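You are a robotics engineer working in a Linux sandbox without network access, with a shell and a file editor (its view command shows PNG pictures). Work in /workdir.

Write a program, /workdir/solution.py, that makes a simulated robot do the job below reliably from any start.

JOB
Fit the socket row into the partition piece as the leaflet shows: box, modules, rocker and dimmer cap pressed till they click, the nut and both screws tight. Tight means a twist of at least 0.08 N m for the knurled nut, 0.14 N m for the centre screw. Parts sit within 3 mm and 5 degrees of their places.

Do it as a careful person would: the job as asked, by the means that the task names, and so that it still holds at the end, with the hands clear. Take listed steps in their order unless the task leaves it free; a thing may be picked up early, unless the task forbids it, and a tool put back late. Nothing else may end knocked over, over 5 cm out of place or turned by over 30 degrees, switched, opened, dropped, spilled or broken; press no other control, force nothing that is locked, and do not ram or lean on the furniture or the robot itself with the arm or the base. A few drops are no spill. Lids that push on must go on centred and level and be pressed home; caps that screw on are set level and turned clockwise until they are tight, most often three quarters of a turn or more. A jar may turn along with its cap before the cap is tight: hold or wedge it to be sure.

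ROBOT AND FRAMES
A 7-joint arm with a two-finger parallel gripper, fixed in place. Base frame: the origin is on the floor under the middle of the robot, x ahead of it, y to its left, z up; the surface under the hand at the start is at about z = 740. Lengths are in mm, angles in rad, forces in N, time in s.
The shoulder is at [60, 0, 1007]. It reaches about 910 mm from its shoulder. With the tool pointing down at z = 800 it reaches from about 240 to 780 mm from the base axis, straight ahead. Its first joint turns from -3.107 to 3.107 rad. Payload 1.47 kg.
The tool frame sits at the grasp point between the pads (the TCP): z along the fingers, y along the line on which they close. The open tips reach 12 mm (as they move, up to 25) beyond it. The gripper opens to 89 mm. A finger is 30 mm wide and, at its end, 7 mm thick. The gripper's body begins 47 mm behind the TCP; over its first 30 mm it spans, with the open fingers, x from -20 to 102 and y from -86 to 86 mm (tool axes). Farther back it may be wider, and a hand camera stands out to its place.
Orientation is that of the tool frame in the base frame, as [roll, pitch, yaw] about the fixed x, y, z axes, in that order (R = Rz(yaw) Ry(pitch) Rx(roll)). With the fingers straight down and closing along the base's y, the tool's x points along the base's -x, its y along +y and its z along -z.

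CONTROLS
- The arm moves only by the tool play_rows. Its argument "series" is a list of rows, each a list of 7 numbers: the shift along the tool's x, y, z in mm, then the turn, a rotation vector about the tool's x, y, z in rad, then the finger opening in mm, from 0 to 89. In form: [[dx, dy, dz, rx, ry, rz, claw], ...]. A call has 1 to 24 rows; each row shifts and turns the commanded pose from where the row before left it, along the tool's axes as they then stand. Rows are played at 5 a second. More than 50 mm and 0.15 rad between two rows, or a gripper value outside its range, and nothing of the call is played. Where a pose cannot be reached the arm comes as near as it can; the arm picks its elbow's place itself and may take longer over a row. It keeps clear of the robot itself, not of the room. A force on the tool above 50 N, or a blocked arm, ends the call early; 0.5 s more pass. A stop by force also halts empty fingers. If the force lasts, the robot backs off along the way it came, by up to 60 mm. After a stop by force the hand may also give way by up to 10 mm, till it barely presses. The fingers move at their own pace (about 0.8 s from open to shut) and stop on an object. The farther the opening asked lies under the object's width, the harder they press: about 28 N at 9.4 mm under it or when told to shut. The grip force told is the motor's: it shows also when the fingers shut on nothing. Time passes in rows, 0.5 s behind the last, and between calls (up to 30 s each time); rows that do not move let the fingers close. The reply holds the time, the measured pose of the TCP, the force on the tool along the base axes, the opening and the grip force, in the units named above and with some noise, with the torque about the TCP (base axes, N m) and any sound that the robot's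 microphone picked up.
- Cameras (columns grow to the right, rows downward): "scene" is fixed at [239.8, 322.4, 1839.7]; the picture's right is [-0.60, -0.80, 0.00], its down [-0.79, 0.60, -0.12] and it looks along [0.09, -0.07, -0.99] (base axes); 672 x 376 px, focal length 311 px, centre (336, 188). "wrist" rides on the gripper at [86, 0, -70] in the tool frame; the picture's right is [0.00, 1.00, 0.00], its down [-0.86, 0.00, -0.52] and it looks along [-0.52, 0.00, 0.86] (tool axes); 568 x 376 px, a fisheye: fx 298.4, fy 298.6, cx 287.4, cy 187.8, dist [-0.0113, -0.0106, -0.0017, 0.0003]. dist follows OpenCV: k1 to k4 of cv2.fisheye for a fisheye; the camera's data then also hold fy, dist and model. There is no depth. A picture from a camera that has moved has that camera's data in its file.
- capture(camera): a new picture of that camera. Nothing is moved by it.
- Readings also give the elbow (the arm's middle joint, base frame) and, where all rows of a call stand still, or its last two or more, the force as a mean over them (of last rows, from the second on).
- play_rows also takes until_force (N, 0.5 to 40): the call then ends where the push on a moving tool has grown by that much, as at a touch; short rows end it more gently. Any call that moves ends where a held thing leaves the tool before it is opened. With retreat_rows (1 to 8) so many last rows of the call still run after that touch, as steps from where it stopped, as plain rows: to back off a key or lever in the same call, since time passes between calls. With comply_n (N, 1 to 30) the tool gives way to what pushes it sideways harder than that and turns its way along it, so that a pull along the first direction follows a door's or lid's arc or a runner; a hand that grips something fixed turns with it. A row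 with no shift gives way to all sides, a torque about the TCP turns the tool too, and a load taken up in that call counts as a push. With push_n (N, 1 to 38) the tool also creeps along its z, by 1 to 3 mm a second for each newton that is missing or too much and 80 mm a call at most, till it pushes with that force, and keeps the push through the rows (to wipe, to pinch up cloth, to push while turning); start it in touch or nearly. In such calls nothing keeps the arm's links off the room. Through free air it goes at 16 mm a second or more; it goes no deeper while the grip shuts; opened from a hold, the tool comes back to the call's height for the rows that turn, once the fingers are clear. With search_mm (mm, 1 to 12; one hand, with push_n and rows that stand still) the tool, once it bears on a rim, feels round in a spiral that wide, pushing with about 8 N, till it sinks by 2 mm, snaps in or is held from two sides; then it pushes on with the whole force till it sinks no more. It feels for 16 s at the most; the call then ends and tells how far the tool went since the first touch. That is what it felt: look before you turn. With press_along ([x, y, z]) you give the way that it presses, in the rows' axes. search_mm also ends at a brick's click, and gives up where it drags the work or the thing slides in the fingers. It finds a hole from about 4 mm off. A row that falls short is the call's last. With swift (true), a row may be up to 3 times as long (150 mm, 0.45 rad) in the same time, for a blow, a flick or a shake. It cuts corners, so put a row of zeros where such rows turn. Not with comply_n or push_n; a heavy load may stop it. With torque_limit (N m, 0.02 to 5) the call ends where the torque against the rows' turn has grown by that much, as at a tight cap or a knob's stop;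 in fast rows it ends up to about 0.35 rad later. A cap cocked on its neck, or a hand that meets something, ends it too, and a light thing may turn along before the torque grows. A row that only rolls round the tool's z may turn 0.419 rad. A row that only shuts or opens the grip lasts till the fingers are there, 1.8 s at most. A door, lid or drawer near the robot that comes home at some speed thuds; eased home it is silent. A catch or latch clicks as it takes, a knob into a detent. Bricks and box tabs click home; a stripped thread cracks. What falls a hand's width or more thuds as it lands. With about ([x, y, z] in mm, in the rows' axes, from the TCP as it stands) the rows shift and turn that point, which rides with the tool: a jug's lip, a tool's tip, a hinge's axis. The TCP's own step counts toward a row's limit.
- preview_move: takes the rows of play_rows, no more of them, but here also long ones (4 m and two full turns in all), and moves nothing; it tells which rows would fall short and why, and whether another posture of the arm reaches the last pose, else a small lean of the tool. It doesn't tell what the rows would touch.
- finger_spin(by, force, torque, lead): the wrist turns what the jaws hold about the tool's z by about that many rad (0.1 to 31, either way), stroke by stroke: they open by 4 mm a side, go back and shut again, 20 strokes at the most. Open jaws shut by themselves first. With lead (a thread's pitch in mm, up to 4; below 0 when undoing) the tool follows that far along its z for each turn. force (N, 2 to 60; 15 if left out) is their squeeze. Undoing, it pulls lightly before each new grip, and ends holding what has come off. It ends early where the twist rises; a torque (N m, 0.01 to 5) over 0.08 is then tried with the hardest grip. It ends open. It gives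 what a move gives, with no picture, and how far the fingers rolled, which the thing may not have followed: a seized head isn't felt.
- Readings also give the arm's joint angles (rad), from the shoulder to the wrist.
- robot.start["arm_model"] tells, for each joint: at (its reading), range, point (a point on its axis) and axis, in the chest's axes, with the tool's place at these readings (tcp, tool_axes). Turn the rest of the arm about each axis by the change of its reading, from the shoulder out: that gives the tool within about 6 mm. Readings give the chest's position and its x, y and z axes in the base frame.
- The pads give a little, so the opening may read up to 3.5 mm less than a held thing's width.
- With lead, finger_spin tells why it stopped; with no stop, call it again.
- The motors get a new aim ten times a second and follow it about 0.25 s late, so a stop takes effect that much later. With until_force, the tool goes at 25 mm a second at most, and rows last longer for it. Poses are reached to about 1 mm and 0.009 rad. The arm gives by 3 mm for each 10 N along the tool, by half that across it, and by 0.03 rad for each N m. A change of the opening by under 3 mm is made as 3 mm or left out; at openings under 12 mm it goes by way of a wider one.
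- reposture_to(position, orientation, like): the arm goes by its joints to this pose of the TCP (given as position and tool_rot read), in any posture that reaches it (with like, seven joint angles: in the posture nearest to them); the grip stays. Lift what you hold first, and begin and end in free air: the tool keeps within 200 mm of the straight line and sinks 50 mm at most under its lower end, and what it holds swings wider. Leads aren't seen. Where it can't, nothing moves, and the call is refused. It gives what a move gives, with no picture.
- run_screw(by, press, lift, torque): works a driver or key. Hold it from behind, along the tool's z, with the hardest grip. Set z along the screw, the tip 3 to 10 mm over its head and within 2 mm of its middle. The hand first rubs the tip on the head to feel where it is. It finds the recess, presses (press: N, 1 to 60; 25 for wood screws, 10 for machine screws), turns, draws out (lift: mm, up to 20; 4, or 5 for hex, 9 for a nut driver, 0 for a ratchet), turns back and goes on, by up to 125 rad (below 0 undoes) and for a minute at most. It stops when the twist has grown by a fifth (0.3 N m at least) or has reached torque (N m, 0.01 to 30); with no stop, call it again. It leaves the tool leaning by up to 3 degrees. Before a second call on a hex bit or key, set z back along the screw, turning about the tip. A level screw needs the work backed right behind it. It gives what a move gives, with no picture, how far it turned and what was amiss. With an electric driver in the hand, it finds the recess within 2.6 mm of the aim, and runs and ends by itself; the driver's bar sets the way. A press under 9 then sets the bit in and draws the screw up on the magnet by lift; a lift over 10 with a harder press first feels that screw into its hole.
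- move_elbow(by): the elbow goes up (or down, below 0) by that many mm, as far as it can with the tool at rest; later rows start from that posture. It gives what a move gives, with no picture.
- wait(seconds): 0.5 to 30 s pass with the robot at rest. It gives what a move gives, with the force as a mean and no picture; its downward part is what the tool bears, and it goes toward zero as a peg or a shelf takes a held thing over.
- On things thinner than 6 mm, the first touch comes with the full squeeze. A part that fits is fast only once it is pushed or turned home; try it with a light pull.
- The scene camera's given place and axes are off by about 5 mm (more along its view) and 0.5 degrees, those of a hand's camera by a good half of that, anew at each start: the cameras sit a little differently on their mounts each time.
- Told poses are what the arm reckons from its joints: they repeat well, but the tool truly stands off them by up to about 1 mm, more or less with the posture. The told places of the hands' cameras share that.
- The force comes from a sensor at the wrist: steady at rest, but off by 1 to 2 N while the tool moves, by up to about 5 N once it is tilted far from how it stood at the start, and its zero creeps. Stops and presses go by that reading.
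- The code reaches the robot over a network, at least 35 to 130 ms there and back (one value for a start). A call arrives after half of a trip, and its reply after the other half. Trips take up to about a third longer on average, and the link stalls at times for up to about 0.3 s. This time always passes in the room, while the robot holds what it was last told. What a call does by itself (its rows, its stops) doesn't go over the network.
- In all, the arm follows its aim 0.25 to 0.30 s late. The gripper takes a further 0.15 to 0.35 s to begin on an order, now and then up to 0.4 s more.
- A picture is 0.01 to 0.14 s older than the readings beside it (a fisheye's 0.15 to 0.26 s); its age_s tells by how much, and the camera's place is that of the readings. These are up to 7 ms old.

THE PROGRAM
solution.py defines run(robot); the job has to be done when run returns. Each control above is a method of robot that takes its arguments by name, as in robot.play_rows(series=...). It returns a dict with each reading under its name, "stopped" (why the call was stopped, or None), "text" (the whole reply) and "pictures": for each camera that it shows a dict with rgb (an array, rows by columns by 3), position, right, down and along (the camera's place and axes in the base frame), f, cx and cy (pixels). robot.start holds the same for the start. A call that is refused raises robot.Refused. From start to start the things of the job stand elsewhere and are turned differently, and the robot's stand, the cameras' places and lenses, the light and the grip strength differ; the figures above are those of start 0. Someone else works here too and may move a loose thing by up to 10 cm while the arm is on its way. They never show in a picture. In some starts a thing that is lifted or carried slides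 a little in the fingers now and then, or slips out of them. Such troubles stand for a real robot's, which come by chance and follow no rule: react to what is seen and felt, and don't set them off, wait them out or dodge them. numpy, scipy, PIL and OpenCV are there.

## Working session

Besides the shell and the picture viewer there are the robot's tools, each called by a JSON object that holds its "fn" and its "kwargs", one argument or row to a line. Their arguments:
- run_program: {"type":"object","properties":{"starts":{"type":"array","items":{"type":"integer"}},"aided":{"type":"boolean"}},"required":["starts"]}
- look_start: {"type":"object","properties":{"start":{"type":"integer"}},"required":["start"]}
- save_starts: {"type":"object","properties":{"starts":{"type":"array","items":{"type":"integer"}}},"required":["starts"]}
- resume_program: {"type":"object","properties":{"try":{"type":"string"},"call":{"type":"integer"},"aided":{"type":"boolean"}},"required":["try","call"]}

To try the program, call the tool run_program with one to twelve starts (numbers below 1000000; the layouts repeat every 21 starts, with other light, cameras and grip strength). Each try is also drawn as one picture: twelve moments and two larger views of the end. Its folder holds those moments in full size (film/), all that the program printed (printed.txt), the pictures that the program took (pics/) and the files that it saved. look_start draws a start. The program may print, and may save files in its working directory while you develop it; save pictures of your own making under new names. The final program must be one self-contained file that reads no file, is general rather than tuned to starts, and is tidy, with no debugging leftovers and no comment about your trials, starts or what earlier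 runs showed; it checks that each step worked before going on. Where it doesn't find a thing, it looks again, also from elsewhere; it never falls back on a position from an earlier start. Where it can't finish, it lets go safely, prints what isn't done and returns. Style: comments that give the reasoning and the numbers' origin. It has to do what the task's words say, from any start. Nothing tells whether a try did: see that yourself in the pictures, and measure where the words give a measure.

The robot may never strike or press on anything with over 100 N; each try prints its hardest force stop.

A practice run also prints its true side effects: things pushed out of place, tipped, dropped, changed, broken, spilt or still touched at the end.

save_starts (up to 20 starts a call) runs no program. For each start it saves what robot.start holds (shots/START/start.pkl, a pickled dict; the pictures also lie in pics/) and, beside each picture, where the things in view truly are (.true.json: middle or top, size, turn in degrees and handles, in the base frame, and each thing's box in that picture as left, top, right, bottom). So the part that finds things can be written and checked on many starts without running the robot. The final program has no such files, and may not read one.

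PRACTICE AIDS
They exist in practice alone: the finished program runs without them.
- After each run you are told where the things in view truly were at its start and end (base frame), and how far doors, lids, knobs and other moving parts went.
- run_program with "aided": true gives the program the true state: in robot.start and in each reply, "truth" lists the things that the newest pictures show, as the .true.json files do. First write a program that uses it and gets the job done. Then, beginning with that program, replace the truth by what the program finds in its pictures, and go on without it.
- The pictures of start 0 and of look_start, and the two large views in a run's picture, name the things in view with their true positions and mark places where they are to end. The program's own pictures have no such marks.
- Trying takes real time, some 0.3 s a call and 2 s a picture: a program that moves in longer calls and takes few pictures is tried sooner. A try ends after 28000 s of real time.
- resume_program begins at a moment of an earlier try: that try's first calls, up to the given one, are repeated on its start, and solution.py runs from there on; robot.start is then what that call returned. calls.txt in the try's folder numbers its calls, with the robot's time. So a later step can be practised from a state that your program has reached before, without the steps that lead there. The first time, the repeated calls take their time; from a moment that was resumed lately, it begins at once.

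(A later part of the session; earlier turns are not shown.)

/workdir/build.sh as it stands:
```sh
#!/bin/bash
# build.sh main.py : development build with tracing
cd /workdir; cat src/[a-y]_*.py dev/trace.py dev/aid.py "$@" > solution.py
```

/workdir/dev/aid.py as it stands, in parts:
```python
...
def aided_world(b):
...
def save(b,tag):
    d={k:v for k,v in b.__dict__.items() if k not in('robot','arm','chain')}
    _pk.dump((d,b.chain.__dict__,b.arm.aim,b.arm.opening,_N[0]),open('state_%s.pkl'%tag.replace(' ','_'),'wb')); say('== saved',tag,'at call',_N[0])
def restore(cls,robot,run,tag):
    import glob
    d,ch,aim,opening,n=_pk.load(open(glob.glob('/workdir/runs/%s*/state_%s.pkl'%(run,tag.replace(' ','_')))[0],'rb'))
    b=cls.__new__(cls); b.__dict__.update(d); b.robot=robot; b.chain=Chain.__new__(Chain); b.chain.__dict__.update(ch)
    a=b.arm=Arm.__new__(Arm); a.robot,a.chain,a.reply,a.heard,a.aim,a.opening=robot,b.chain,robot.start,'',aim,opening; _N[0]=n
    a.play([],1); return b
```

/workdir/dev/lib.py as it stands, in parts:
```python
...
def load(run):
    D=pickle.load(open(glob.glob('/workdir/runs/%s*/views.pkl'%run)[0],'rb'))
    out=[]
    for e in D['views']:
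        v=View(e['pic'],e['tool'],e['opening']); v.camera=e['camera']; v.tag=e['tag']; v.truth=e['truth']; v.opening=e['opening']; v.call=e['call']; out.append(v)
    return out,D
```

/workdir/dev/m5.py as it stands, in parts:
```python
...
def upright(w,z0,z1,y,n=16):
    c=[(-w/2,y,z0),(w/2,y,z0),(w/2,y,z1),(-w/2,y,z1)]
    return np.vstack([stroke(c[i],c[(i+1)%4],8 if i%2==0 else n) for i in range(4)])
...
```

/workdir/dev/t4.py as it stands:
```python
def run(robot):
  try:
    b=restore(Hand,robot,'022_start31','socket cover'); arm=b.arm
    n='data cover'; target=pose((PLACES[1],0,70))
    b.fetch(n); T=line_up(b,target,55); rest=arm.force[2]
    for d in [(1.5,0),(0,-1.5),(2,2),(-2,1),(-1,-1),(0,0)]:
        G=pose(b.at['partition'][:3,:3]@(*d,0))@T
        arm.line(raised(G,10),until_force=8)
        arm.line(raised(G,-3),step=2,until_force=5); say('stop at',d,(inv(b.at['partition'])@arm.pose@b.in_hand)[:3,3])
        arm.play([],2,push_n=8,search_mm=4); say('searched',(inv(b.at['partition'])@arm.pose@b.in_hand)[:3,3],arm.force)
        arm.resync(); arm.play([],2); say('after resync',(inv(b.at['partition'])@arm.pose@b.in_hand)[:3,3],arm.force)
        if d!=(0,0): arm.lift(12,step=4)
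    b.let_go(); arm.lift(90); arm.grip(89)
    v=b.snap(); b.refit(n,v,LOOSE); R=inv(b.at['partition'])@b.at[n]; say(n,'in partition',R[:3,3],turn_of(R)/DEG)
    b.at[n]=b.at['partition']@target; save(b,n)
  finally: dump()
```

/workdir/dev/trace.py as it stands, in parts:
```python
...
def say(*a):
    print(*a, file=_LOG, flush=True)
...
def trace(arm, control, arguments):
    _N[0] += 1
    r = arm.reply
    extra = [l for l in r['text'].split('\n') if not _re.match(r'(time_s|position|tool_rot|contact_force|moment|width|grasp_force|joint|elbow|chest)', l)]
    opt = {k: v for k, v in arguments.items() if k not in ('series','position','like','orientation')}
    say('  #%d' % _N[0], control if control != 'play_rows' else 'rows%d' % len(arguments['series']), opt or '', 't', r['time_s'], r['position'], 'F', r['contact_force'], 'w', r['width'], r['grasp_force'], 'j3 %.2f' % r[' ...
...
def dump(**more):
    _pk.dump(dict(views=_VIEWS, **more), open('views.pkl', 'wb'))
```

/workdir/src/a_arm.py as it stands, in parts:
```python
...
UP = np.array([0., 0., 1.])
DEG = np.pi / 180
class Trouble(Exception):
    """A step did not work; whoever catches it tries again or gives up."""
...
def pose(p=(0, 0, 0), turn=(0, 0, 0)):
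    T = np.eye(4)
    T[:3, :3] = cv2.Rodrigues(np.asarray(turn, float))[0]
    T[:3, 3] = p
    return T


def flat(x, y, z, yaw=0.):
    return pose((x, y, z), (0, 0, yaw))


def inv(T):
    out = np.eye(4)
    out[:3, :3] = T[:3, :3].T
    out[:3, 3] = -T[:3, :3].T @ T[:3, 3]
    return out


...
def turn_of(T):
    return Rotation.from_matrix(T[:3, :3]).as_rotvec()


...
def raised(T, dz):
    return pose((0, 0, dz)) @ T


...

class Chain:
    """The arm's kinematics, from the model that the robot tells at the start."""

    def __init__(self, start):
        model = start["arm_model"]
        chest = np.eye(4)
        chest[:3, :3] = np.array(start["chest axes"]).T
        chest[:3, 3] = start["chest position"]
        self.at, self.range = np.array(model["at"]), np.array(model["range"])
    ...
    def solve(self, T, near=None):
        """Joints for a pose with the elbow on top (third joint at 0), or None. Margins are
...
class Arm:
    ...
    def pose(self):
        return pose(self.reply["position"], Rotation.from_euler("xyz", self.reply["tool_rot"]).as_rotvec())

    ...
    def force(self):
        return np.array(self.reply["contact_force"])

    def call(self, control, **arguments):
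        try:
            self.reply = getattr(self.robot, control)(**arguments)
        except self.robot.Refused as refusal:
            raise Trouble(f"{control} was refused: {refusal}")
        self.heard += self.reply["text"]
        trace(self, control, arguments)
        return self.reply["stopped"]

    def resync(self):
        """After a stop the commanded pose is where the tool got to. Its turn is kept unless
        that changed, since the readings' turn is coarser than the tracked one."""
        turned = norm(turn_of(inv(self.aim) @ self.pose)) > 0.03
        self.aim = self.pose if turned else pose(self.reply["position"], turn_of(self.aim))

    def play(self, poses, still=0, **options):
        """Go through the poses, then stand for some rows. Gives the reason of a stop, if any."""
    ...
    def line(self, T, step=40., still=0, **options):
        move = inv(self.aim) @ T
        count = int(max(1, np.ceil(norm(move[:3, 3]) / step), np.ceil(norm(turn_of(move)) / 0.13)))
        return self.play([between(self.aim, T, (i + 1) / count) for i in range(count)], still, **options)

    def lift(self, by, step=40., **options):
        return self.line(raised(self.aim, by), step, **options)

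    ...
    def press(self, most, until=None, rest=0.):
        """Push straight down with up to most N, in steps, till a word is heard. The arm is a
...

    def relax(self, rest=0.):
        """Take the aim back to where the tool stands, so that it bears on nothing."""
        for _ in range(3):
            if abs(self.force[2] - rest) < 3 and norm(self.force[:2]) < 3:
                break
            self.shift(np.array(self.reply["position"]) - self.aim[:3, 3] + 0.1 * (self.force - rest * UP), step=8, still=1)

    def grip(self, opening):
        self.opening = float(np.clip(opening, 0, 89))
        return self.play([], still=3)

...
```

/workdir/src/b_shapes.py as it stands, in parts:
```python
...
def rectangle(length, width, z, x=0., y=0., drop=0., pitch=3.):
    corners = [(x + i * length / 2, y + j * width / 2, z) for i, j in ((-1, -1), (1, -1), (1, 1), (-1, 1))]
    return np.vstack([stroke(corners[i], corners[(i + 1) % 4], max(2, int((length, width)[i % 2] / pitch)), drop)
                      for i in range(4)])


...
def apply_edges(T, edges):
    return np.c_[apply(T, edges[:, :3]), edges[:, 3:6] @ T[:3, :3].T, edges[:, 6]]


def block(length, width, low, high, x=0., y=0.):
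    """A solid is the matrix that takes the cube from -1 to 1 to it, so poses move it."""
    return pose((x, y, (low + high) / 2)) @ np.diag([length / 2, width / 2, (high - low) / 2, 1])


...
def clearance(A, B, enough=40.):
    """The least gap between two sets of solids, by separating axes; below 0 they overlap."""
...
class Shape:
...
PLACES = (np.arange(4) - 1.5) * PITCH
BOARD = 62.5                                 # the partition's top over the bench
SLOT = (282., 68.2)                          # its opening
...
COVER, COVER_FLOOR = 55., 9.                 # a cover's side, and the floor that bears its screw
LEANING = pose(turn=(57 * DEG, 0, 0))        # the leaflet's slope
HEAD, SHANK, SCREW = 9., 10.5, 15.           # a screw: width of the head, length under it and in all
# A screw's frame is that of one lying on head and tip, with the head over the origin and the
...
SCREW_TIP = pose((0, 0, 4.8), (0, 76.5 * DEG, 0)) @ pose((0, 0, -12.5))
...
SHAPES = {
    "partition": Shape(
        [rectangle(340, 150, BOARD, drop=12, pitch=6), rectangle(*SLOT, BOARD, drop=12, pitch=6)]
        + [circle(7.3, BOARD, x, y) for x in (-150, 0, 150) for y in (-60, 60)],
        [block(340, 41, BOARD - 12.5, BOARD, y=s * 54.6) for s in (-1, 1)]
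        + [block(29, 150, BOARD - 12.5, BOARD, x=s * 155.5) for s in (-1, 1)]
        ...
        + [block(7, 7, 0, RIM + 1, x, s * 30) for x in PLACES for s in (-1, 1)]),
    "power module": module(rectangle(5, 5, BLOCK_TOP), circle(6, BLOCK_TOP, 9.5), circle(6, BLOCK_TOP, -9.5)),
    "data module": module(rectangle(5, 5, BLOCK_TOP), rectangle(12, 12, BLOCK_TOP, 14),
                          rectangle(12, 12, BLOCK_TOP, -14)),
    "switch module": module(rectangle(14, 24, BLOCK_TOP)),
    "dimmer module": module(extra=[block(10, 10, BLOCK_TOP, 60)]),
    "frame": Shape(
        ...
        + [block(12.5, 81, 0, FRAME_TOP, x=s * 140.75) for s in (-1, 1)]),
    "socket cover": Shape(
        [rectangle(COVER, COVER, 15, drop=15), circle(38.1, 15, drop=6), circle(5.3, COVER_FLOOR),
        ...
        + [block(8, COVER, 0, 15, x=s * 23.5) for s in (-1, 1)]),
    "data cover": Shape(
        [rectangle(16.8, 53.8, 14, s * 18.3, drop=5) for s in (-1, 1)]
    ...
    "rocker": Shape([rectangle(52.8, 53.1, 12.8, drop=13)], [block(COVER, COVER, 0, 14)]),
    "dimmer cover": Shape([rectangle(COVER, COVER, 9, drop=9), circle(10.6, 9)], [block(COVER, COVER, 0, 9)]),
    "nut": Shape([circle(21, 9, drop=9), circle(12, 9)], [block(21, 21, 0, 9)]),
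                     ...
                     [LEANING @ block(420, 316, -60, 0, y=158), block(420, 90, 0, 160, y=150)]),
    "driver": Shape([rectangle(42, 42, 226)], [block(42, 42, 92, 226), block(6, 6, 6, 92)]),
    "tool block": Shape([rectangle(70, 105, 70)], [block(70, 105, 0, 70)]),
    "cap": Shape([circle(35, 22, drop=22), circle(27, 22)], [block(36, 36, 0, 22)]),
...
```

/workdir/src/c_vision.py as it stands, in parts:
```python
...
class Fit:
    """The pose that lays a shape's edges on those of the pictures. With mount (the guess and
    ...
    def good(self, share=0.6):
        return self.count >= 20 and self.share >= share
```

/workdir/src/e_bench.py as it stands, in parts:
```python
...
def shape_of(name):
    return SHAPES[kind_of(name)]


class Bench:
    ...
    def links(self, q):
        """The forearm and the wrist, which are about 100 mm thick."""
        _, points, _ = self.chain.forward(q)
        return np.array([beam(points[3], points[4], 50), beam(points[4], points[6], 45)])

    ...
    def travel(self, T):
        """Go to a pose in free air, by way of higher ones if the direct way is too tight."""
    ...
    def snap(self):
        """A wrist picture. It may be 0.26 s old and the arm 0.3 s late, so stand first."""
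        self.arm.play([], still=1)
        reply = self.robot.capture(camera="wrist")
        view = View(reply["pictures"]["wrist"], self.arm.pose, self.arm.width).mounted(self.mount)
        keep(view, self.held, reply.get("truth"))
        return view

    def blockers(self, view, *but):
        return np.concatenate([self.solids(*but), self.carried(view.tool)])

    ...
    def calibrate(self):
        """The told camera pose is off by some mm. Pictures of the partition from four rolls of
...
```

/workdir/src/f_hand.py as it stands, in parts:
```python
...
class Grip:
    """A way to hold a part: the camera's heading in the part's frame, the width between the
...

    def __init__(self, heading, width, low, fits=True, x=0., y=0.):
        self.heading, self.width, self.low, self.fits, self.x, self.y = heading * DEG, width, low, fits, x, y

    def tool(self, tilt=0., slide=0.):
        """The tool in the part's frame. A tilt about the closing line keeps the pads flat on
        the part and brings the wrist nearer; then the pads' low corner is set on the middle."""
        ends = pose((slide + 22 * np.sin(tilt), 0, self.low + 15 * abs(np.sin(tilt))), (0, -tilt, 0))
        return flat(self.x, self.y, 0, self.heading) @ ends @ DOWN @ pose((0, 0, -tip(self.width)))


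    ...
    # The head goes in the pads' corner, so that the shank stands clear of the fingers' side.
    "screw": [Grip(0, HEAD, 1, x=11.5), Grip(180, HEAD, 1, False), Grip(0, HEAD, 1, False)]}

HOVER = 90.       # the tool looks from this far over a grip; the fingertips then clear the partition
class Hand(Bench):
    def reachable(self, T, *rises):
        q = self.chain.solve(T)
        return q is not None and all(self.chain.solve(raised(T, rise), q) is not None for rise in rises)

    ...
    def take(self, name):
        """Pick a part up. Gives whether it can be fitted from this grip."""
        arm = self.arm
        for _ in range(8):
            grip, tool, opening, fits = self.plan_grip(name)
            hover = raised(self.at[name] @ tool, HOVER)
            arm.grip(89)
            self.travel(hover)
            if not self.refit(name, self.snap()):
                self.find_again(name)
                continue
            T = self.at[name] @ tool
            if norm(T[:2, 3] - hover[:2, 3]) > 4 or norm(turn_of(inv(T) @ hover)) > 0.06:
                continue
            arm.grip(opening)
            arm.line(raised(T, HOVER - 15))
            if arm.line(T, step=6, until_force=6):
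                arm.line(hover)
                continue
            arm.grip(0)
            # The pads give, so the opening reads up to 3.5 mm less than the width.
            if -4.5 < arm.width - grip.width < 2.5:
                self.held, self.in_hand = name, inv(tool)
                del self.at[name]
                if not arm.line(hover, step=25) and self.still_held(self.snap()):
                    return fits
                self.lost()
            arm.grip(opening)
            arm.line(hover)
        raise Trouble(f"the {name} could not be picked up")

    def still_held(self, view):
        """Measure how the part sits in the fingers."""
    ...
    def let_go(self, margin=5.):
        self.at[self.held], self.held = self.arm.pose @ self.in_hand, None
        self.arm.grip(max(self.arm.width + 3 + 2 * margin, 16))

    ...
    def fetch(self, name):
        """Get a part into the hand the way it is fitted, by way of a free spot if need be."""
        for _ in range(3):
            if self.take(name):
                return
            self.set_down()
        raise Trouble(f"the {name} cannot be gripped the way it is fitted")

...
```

View /workdir/v/a.png

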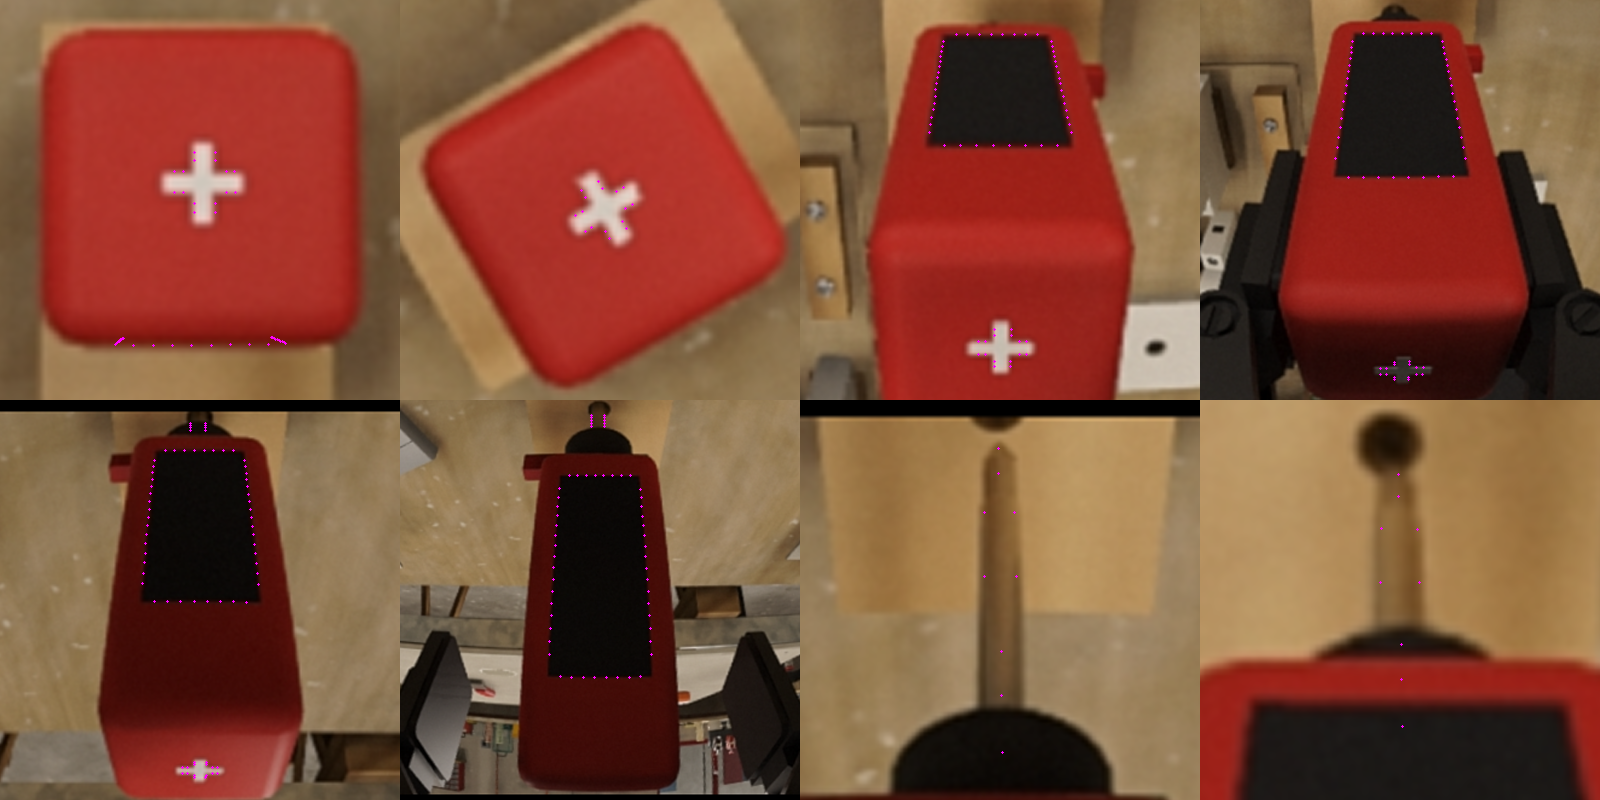

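```bash
cd /workdir; python - <<'E'
p='src/b_shapes.py'; s=open(p).read()
s=s.replace('''    "driver": Shape([rectangle(42, 42, 226)], [block(42, 42, 92, 226), block(6, 6, 6, 92)]),
''','''    # The driver as it stands in its block: the cross on its top and the black pads on two sides.
    "driver": Shape(
        [rectangle(12, 2.7, 225.6, pitch=1.5), rectangle(2.7, 12, 225.6, pitch=1.5)]
        + [apply_edges(pose((0, s * 21.5, 163.7), (np.pi / 2, 0, 0)), rectangle(25.9, 64, 0, pitch=2)) for s in (-1, 1)],
        [block(42, 42, 120, 225.6), block(26, 26, 92, 120), block(6, 6, BIT, 92)]),
''')
s=s.replace('''HEAD, SHANK''','''BIT = 6.                                     # the driver's tip over the bench when it is in its block
HEAD, SHANK''',1)
open(p,'w').write(s)

p='src/a_arm.py'; s=open(p).read()
s=s.replace('''        trace(self, control, arguments)
''','''        trace(self, control, arguments)
        if "left the tool" in (self.reply["stopped"] or ""):
            self.resync()
            raise Trouble("a thing slipped out of the fingers")
''')
s=s.replace('''    def relax(self, rest=0.):''','''    def push(self, force, rows, **options):
        """Let the robot itself keep up a downward push. It does not tell how deep it leaves the
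        commanded pose, so that is reckoned from the load."""
        before = self.force[2]
        self.play([], still=rows, push_n=force, press_along=[float(v) for v in -self.aim[2, :3]], **options)
        self.sunk += (self.force[2] - before) / SPRING
        self.aim = pose(self.pose[:3, 3] - self.sunk * UP, turn_of(self.aim))

    def relax(self, rest=0.):''')
s=s.replace('''    def push(self, force, rows, **options):
        """Let the robot itself keep up a downward push. It does not tell how deep it leaves the
        commanded pose, so that is reckoned from the load."""
        before = self.force[2]
''','''    def push(self, force, rows, rest, **options):
        """Let the robot itself keep up a downward push. It does not tell how deep it leaves the
        commanded pose, so that is reckoned from the load."""
''').replace('''        self.sunk += (self.force[2] - before) / SPRING
        self.aim = pose(self.pose[:3, 3] - self.sunk * UP, turn_of(self.aim))
''','''        self.aim = pose(self.pose[:3, 3] - (self.force[2] - rest) / SPRING * UP, turn_of(self.aim))
''')
s=s.replace('''class Chain:''','''SPRING = 1.85     # N for each mm that the commanded pose lies under a tool that bears on something


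class Chain:''')
open(p,'w').write(s)

p='src/f_hand.py'; s=open(p).read()
s=s.replace('''    def __init__(self, heading, width, low, fits=True, x=0., y=0.):
        self.heading, self.width, self.low, self.fits, self.x, self.y = heading * DEG, width, low, fits, x, y
''','''    def __init__(self, heading, width, low, fits=True, x=0., tilt=0.):
        self.heading, self.width, self.low, self.fits, self.x, self.tilt = heading * DEG, width, low, fits, x, tilt * DEG
''')
s=s.replace('''        ends = pose((slide''','''        tilt += self.tilt
        ends = pose((slide''').replace("flat(self.x, self.y, 0, self.heading)","flat(self.x, 0, 0, self.heading)")
s=s.replace('''Grip(0, HEAD, 1, False)]}''','''Grip(0, HEAD, 1, False)],
    # The driver often stands too far out for an upright hand. From the side the camera also sees its pad.
    "driver": [Grip(270, 42, 172, tilt=tilt) for tilt in (-30, -35, -40)]}''')
s=s.replace('''                self.held, self.in_hand = name, inv(tool)
''','''                # The pads centre and square the part; along them it stays as it lay.
                off = inv(arm.pose) @ T
                self.held, self.in_hand = name, pose(off[:3, 3] * (1, 0, 1), turn_of(off) * (0, 1, 0)) @ inv(tool)
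''')
s=s.replace("raised(self.at[name] @ tool, HOVER)","raised(self.at[name] @ tool, HOVER)")
open(p,'w').write(s)
E
cat > src/h_job.py <<'E'


# ---------------------------------------------------------------- the job

class Seat:
    """Where a part ends: place in the row and height of its foot over the bench. Coming down it
    can first touch at entry over that; under inside it is past every rim and can be pressed."""

    def __init__(self, x, z, entry, inside, clicks=False):
        self.pose, self.entry, self.inside, self.clicks = pose((x, 0, z)), entry, inside, clicks


SEATS = {
    "box": Seat(0, 18, 47, 12, True),
    "power module": Seat(PLACES[0], 38, 30, 2.6, True), "data module": Seat(PLACES[1], 38, 30, 2.6, True),
    "switch module": Seat(PLACES[2], 38, 30, 2.6, True), "dimmer module": Seat(PLACES[3], 38, 30, 2.6, True),
    "frame": Seat(0, 63, 37, 1.7),
    "socket cover": Seat(PLACES[0], 70, 8, 2), "data cover": Seat(PLACES[1], 70, 8, 2),
    "rocker": Seat(PLACES[2], 70, 10, 3.5, True), "dimmer cover": Seat(PLACES[3], 70, 30, 2),
    "nut": Seat(PLACES[3], 79, 21, 12), "cap": Seat(PLACES[3], 80, 20, 10, True)}

FLOOR = 70 + COVER_FLOOR          # where a screw enters its cover, over the bench
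STANDING = FLOOR + 7.6            # the top of a screw that stands on its thread


class Job(Hand):

    def where(self):
        """The held part's pose in the partition's frame."""
        return inv(self.at["partition"]) @ self.arm.pose @ self.in_hand

    def easiest(self, targets, *rises):
        """Of poses for the held part, the one with room for the arm and its joints far from their ends."""
        solids = self.solids()

        def merit(target):
            T = self.at["partition"] @ target @ inv(self.in_hand)
            if not self.reachable(T, *rises):
                return -np.inf
            q = self.chain.solve(T)
            return min(0, clearance(self.links(q), solids) - 10) - abs(q[6]) - abs(q[3] - 1.8)

        return max(targets, key=merit)

    def line_up(self, target, rise):
        """Hover over a target and give the tool's pose for it. Part and partition are measured
        in one picture, so the errors of arm and camera drop out."""
        partition = self.at["partition"]
        self.travel(raised(partition @ target @ inv(self.in_hand), rise))
        view = self.snap()
        if not self.still_held(view):
            raise Trouble(f"the {self.held} has shifted in the fingers")
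        fit = Fit(SHAPES["partition"], partition, [view], np.array([1, 1, 0.05, 0.001, 0.001, 0.005]), 4.,
                  self.blockers(view, "partition"))
        return (fit.pose if fit.good() else partition) @ target @ inv(self.in_hand)

    def lower(self, T, entry, inside, reach=4):
        """Bring the tool down toward T, feeling round wherever the part lands on a rim."""
        arm = self.arm
        arm.line(raised(T, entry + 4), until_force=8)
        self.rest = arm.force[2]
        for _ in range(3):
            arm.line(raised(T, -3), step=2, until_force=5)
            landed = arm.pose[2, 3] - T[2, 3]
            say('landed', landed, self.where()[:3, 3])
            if landed < inside:
                return True
            arm.push(10, 2, self.rest, search_mm=reach)
            found = arm.pose[2, 3] - T[2, 3]
            say('searched', found, self.where()[:3, 3])
            arm.relax(self.rest)
            if found < inside:
                return True
            if landed - found > 1.5:
                T = pose((*(arm.pose - T)[:2, 3], 0)) @ T
            arm.lift(1.5)
        return False

    def set_in(self, name):
        """Fetch a part and lower it into its seat."""
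        seat = SEATS[name]
        self.fetch(name)
        turns = range(0, 360, 15 if name in ("nut", "cap") else 180)
        target = self.easiest([seat.pose @ flat(0, 0, 0, turn * DEG) for turn in turns], -3, seat.entry + 45)
        for _ in range(3):
            T = self.line_up(target, seat.entry + 45)
            if self.lower(T, seat.entry, seat.inside):
                if self.still_held(self.snap()) and self.where()[2, 3] - target[2, 3] < seat.inside + 0.5:
                    return target
            self.arm.line(raised(T, seat.entry + 45), step=10)
        raise Trouble(f"the {name} does not go into its place")

    def leave(self, name, target):
        """Let go of a fitted part and see that it stays."""
        self.let_go(3)
        self.arm.lift(HOVER)
        self.arm.grip(89)
        self.at[name] = self.at["partition"] @ target
        view = self.snap()
        fit = Fit(shape_of(name), self.at[name], [view], np.array([1, 1, 1, 0.01, 0.01, 0.02]), 5., self.blockers(view, name))
        R = inv(self.at['partition']) @ fit.pose; say(name, 'in partition', R[:3, 3], turn_of(R) / DEG, fit.share)

    def fit_part(self, name):
        target = self.set_in(name)
        if SEATS[name].clicks:
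            # Push fits take up to 45 N; at 50 N the robot stops by itself.
            ok = self.arm.press(47, "snap", self.rest)
            say('pressed', ok, self.where()[:3, 3])
        self.leave(name, target)

    def fit_nut(self, name):
        arm = self.arm
        target = self.set_in(name)
        for _ in range(4):
            arm.call("finger_spin", by=12, force=15, torque=0.14, lead=1.)
            arm.resync()
            say('spun', self.where()[:3, 3])
            if arm.reply["stopped"]:
                break
        self.leave(name, target)

    def stand_screw(self, name, x):
        """The hand is pitched nearly level so that the screw hangs upright. Pointing along the
        row, the fingers lie in the data cover's channel and can set it 6 mm deep."""
        arm = self.arm
        self.fetch(name)
        T = self.at["partition"] @ pose((x, 0, FLOOR - 6)) @ inv(SCREW_TIP) @ inv(self.in_hand)
        self.travel(raised(T, 55))
        # Under the cover's 3 mm floor comes the module's hole; only in that does it stay upright.
        if not self.lower(T, 8, 1.7, reach=3):
            raise Trouble("the screw does not go into its hole")
        self.let_go(3)
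        del self.at[name]
        arm.lift(50)

    def drive_screw(self, x):
        arm = self.arm
        target = self.easiest([flat(x, 0, STANDING - BIT, turn * DEG) for turn in range(0, 360, 30)], -10, 30)
        T = self.line_up(target, 30)
        for aside in [(0, 0)] + [(r * np.cos(a), r * np.sin(a)) for r in (2, 3.6) for a in np.arange(6) * np.pi / 3 + r]:
            aim = pose((*aside, 0)) @ T
            arm.line(raised(aim, 5), step=5, until_force=4, still=1)
            # The arm's aim is coarse in angle, which counts at the end of the long driver.
            aim = pose((*((aim - arm.pose) @ self.in_hand)[:2, 3], 0)) @ aim
            rest = arm.force[2]
            arm.line(raised(aim, -6), step=1, until_force=3)
            touch = self.where()[2, 3] - target[2, 3]
            say('bit touch', aside, self.where()[:3, 3], touch)
            # In the recess the tip stands 2.5 mm under the head's top, beside the head over 5 mm.
            if -4.5 < touch < -1.1:
                arm.heard = ""
                for _ in range(5):
                    arm.push(13, 8, rest)
                    if "click" in arm.heard:
                        break
                twist = arm.reply["moment"][2]
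                say('driven', twist, self.where()[:3, 3], 'click' in arm.heard)
                arm.relax(rest)
                self.unwind()
                if twist > 0.25:
                    arm.lift(30, step=3, until_force=8)
                    return
            arm.lift(8, step=3)
        raise Trouble("the bit finds no recess")

    def unwind(self):
        """The clutch leaves the bit wedged in the screw; the hand gives way to the twist."""
        arm = self.arm
        for _ in range(3):
            twist = arm.reply["moment"][2]
            if abs(twist) < 0.1:
                break
            axis = (arm.aim @ self.in_hand)[:3, 3]
            arm.line(pose(axis, (0, 0, 0.09 * twist)) @ pose(-axis) @ arm.aim, still=2)

    def put_driver_back(self, home):
        arm = self.arm
        self.travel(raised(home @ inv(self.in_hand), HOVER))
        self.still_held(self.snap())
        T = home @ inv(self.in_hand)
        for aside in [(0, 0)] + [(3 * np.cos(a), 3 * np.sin(a)) for a in np.arange(6) * np.pi / 3]:
            aim = pose((*aside, 0)) @ T
            arm.line(raised(aim, 72), until_force=4)
            arm.line(raised(aim, -3), step=4, until_force=4)
            say('driver down', arm.pose[2, 3] - T[2, 3])
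            if arm.pose[2, 3] - T[2, 3] < 6:
                self.let_go(8)
                arm.lift(HOVER)
                return
        raise Trouble("the driver does not go into its block")
E
cat > dev/t3.py <<'E'
def run(robot):
  try:
    b=Job(robot); arm=b.arm; aided_world(b); b.calibrate()
    for n in ('box','power module','data module','switch module','dimmer module','frame','socket cover','data cover'): b.fit_part(n); save(b,n)
    b.stand_screw('screw 1',PLACES[1]); b.stand_screw('screw 2',PLACES[0]); save(b,'screws')
    rest(b)
  finally: dump()
def rest(b):
    b.take('driver'); home=b.at['tool block']
    b.drive_screw(PLACES[0]); b.drive_screw(PLACES[1]); b.put_driver_back(home); save(b,'driver')
    for n in ('rocker','dimmer cover'): b.fit_part(n); save(b,n)
    b.fit_nut('nut'); save(b,'nut'); b.fit_part('cap'); save(b,'cap')
E
cat > dev/t6.py <<'E'
def run(robot):
  try:
    b=restore(Job,robot,'028_start31','screw 1')
    for n in ('screw 1','screw 2'): del b.at[n]
    rest(b)
  finally: dump()
E
./build.sh dev/t3.py dev/t6.py
cat > tr.sh <<'E'
#!/bin/bash
cut -c1-${2:-170} /workdir/runs/$1*/trace.txt | grep -E '^[^ ]|heard|stopped in row [0-9]+: [^Fi]|finger_spin' | sed 's/j3 [-0-9.]*//'
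E
```

```text
(no output)
```

{"fn": "resume_program", "kwargs": {
  "try": "028_start31",
  "call": 454,
  "aided": true
}}

```text
start 31: the program crashed; ended at 923 s after 59 calls; force stops 0; side effects: none; picture: runs/031_start31/film.png
truly, at the start (base frame, mm): four-way frame middle [453.0, 127.0, 746.0], turned -2.0 degrees; socket cover middle [322.0, 221.0, 747.0], turned 102.0 degrees; data cover middle [551.0, 238.0, 747.0], turned -102.0 degrees; dimmer cover middle [418.0, 247.0, 744.0], turned -87.0 degrees; cavity box middle [355.0, -136.0, 765.0], turned -87.0 degrees; power module middle [395.0, -350.0, 759.0], turned 32.0 degrees; data module middle [317.0, -460.0, 759.0], turned -98.0 degrees; switch module middle [425.0, -489.0, 759.0], turned -104.0 degrees; dimmer module middle [662.0, -453.0, 770.0], turned -43.0 degrees; switch rocker middle [666.0, 162.0, 747.0], turned 110.0 degrees; knurled nut middle [509.0, -477.0, 744.0], turned 117.0 degrees; dimmer cap middle [617.0, -158.0, 751.0], turned 140.0 degrees; centre screw middle [272.0, -234.0, 744.0], turned 106.0 degrees; centre screw middle [511.0, -360.0, 744.0], turned -137.0 degrees; socket row leaflet middle [785.0, -146.0, 873.0], turned -95.0 degrees
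truly, at the end (base frame, mm): four-way frame middle [495.0, -110.0, 809.0], turned 90.0 degrees; socket cover middle [495.0, -3.0, 817.0], turned 90.0 degrees; data cover middle [495.0, -74.0, 817.0], turned -90.0 degrees; dimmer cover middle [418.0, 247.0, 744.0], turned -87.0 degrees; switch module middle [495.0, -146.0, 797.0], turned -90.0 degrees; dimmer module middle [495.0, -217.0, 808.0], turned -90.0 degrees; switch rocker middle [666.0, 162.0, 747.0], turned 110.0 degrees; knurled nut middle [509.0, -477.0, 744.0], turned 117.0 degrees; dimmer cap middle [617.0, -158.0, 751.0], turned 140.0 degrees; centre screw middle [495.0, -4.0, 816.0], turned 90.0 degrees; way bar (green end pushed in: it drives in; red: o middle [596.0, 323.0, 848.0], slid to 5.0 (shut -5.0, open 5.0); electric cross screwdriver middle [596.0, 328.0, 899.0], turned 1.0 degrees; electric cross screwdriver shaft middle [595.0, 328.0, 795.0], turned to -2902.8 degrees (shut 0.0, open 360.0); tool block middle [595.0, 329.0, 775.0], turned 0.0 degrees; socket row leaflet middle [785.0, -146.0, 873.0], turned -95.0 degrees; cross screwdriver middle [393.0, 312.0, 755.0], turned 1.0 degrees
truly, parts that move: way bar (green end pushed in: it drives in; red: o slides from -5 (shut) to 5 (open) mm: 5 at the start, 5 to 5 on the way, 5 at the end; electric cross screwdriver shaft turns from 0 (shut) to 360 (open) degrees: -0 at the start, -2902.8 to -0 on the way, -2902.8 at the end
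Traceback (most recent call last):
  File "solution.py", line 1171, in run
    rest(b)
    ~~~~^^^
  File "solution.py", line 1165, in rest
    for n in ('rocker','dimmer cover'): b.fit_part(n); save(b,n)
                                        ~~~~~~~~~~^^^
  File "solution.py", line 1002, in fit_part
    target = self.set_in(name)
  File "solution.py", line 980, in set_in
    self.fetch(name)
    ~~~~~~~~~~^^^^^^
  File "solution.py", line 892, in fetch
    if self.take(name):
       ~~~~~~~~~^^^^^^
  File "solution.py", line 813, in take
    self.find_again(name)
    ~~~~~~~~~~~~~~~^^^^^^
  File "solution.py", line 898, in find_again
    raise Trouble(f"the {name} is not found")
<run_path>.Trouble: the rocker is not found
```

```bash
cd /workdir; ./tr.sh 031 260
```

```text
in hand [126.56   1.25 155.05] [-31.2   30.84 -85.71]
in hand [125.49  -0.21 156.26] [-30.99  30.66 -85.87]
bit touch (0, 0) [-106.22   -0.33   80.  ] -0.5981022539040737
bit touch (np.float64(-0.8322936730942848), np.float64(1.8185948536513634)) [-108.53   -0.84   80.8 ] 0.1977546353938351
bit touch (np.float64(-1.9910961790008663), np.float64(0.1885099625169708)) [-106.02   -1.22   77.9 ] -2.702245364606142
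  #480 rows8 {'push_n': 13, 'press_along': [0.634885535565767, 0.004547369112554493, 0.7725928281854054]} t 870.1 [496.1, -3.8, 1014.8] F [-1.1, 0.0, 9.7] w 42.0 27.7   | heard: click
driven 0.83 [-106.39   -1.65   74.6 ] True
in hand [125.46   0.15 156.33] [-31.03  30.62 -85.83]
bit touch (0, 0) [-34.39   1.57  80.56] -0.03979878721122532
bit touch (np.float64(-0.8322936730942848), np.float64(1.8185948536513634)) [-35.09  -1.24  78.97] -1.6279793069145967
  #494 rows8 {'push_n': 13, 'press_along': [0.6348098590615011, 0.005706270645396321, 0.7726473201361918]} t 892.1 [496.5, -73.5, 1014.9] F [-1.6, -0.6, 10.1] w 42.0 27.8   | heard: click
driven 0.83 [-34.9   -1.53  74.68] True
in hand [126.77   1.59 155.41] [-31.19  30.72 -85.73]
driver down -0.35861693496576663
== saved driver at call 508
```

```bash
cd /workdir; ls; ls runs | tail -15; wc -l src/*.py dev/*.py
```

```text
build.sh
dev
mont.py
pics
runs
shots
solution.py
src
start0
tr.sh
truth.py
v
020_start10
021_start31
021_start52
022_start31
022_start52
022_start73
023_start31
024_start31
025_start31
026_start31
027_start31
028_start31
029_start31
030_start31
031_start31
  251 src/a_arm.py
  162 src/b_shapes.py
  143 src/c_vision.py
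   56 src/d_screw.py
  113 src/e_bench.py
  173 src/f_hand.py
  190 src/h_job.py
   30 dev/aid.py
   33 dev/ba.py
   92 dev/base.py
    7 dev/c1.py
   10 dev/c10.py
   22 dev/c11.py
    9 dev/c12.py
   10 dev/c13.py
   12 dev/c14.py
   10 dev/c2.py
    3 dev/c3.py
   12 dev/c4.py
   12 dev/c5.py
   14 dev/c6.py
    9 dev/c7.py
   10 dev/c8.py
   13 dev/c9.py
   26 dev/h2.py
   12 dev/lib.py
   24 dev/m1.py
   32 dev/m2.py
   11 dev/m3.py
   36 dev/m4.py
   19 dev/m5.py
   39 dev/meas.py
   18 dev/t1.py
   37 dev/t2.py
   12 dev/t3.py
   16 dev/t4.py
   24 dev/t5.py
    6 dev/t6.py
   36 dev/trace.py
   81 dev/vis.py
 1825 total
```

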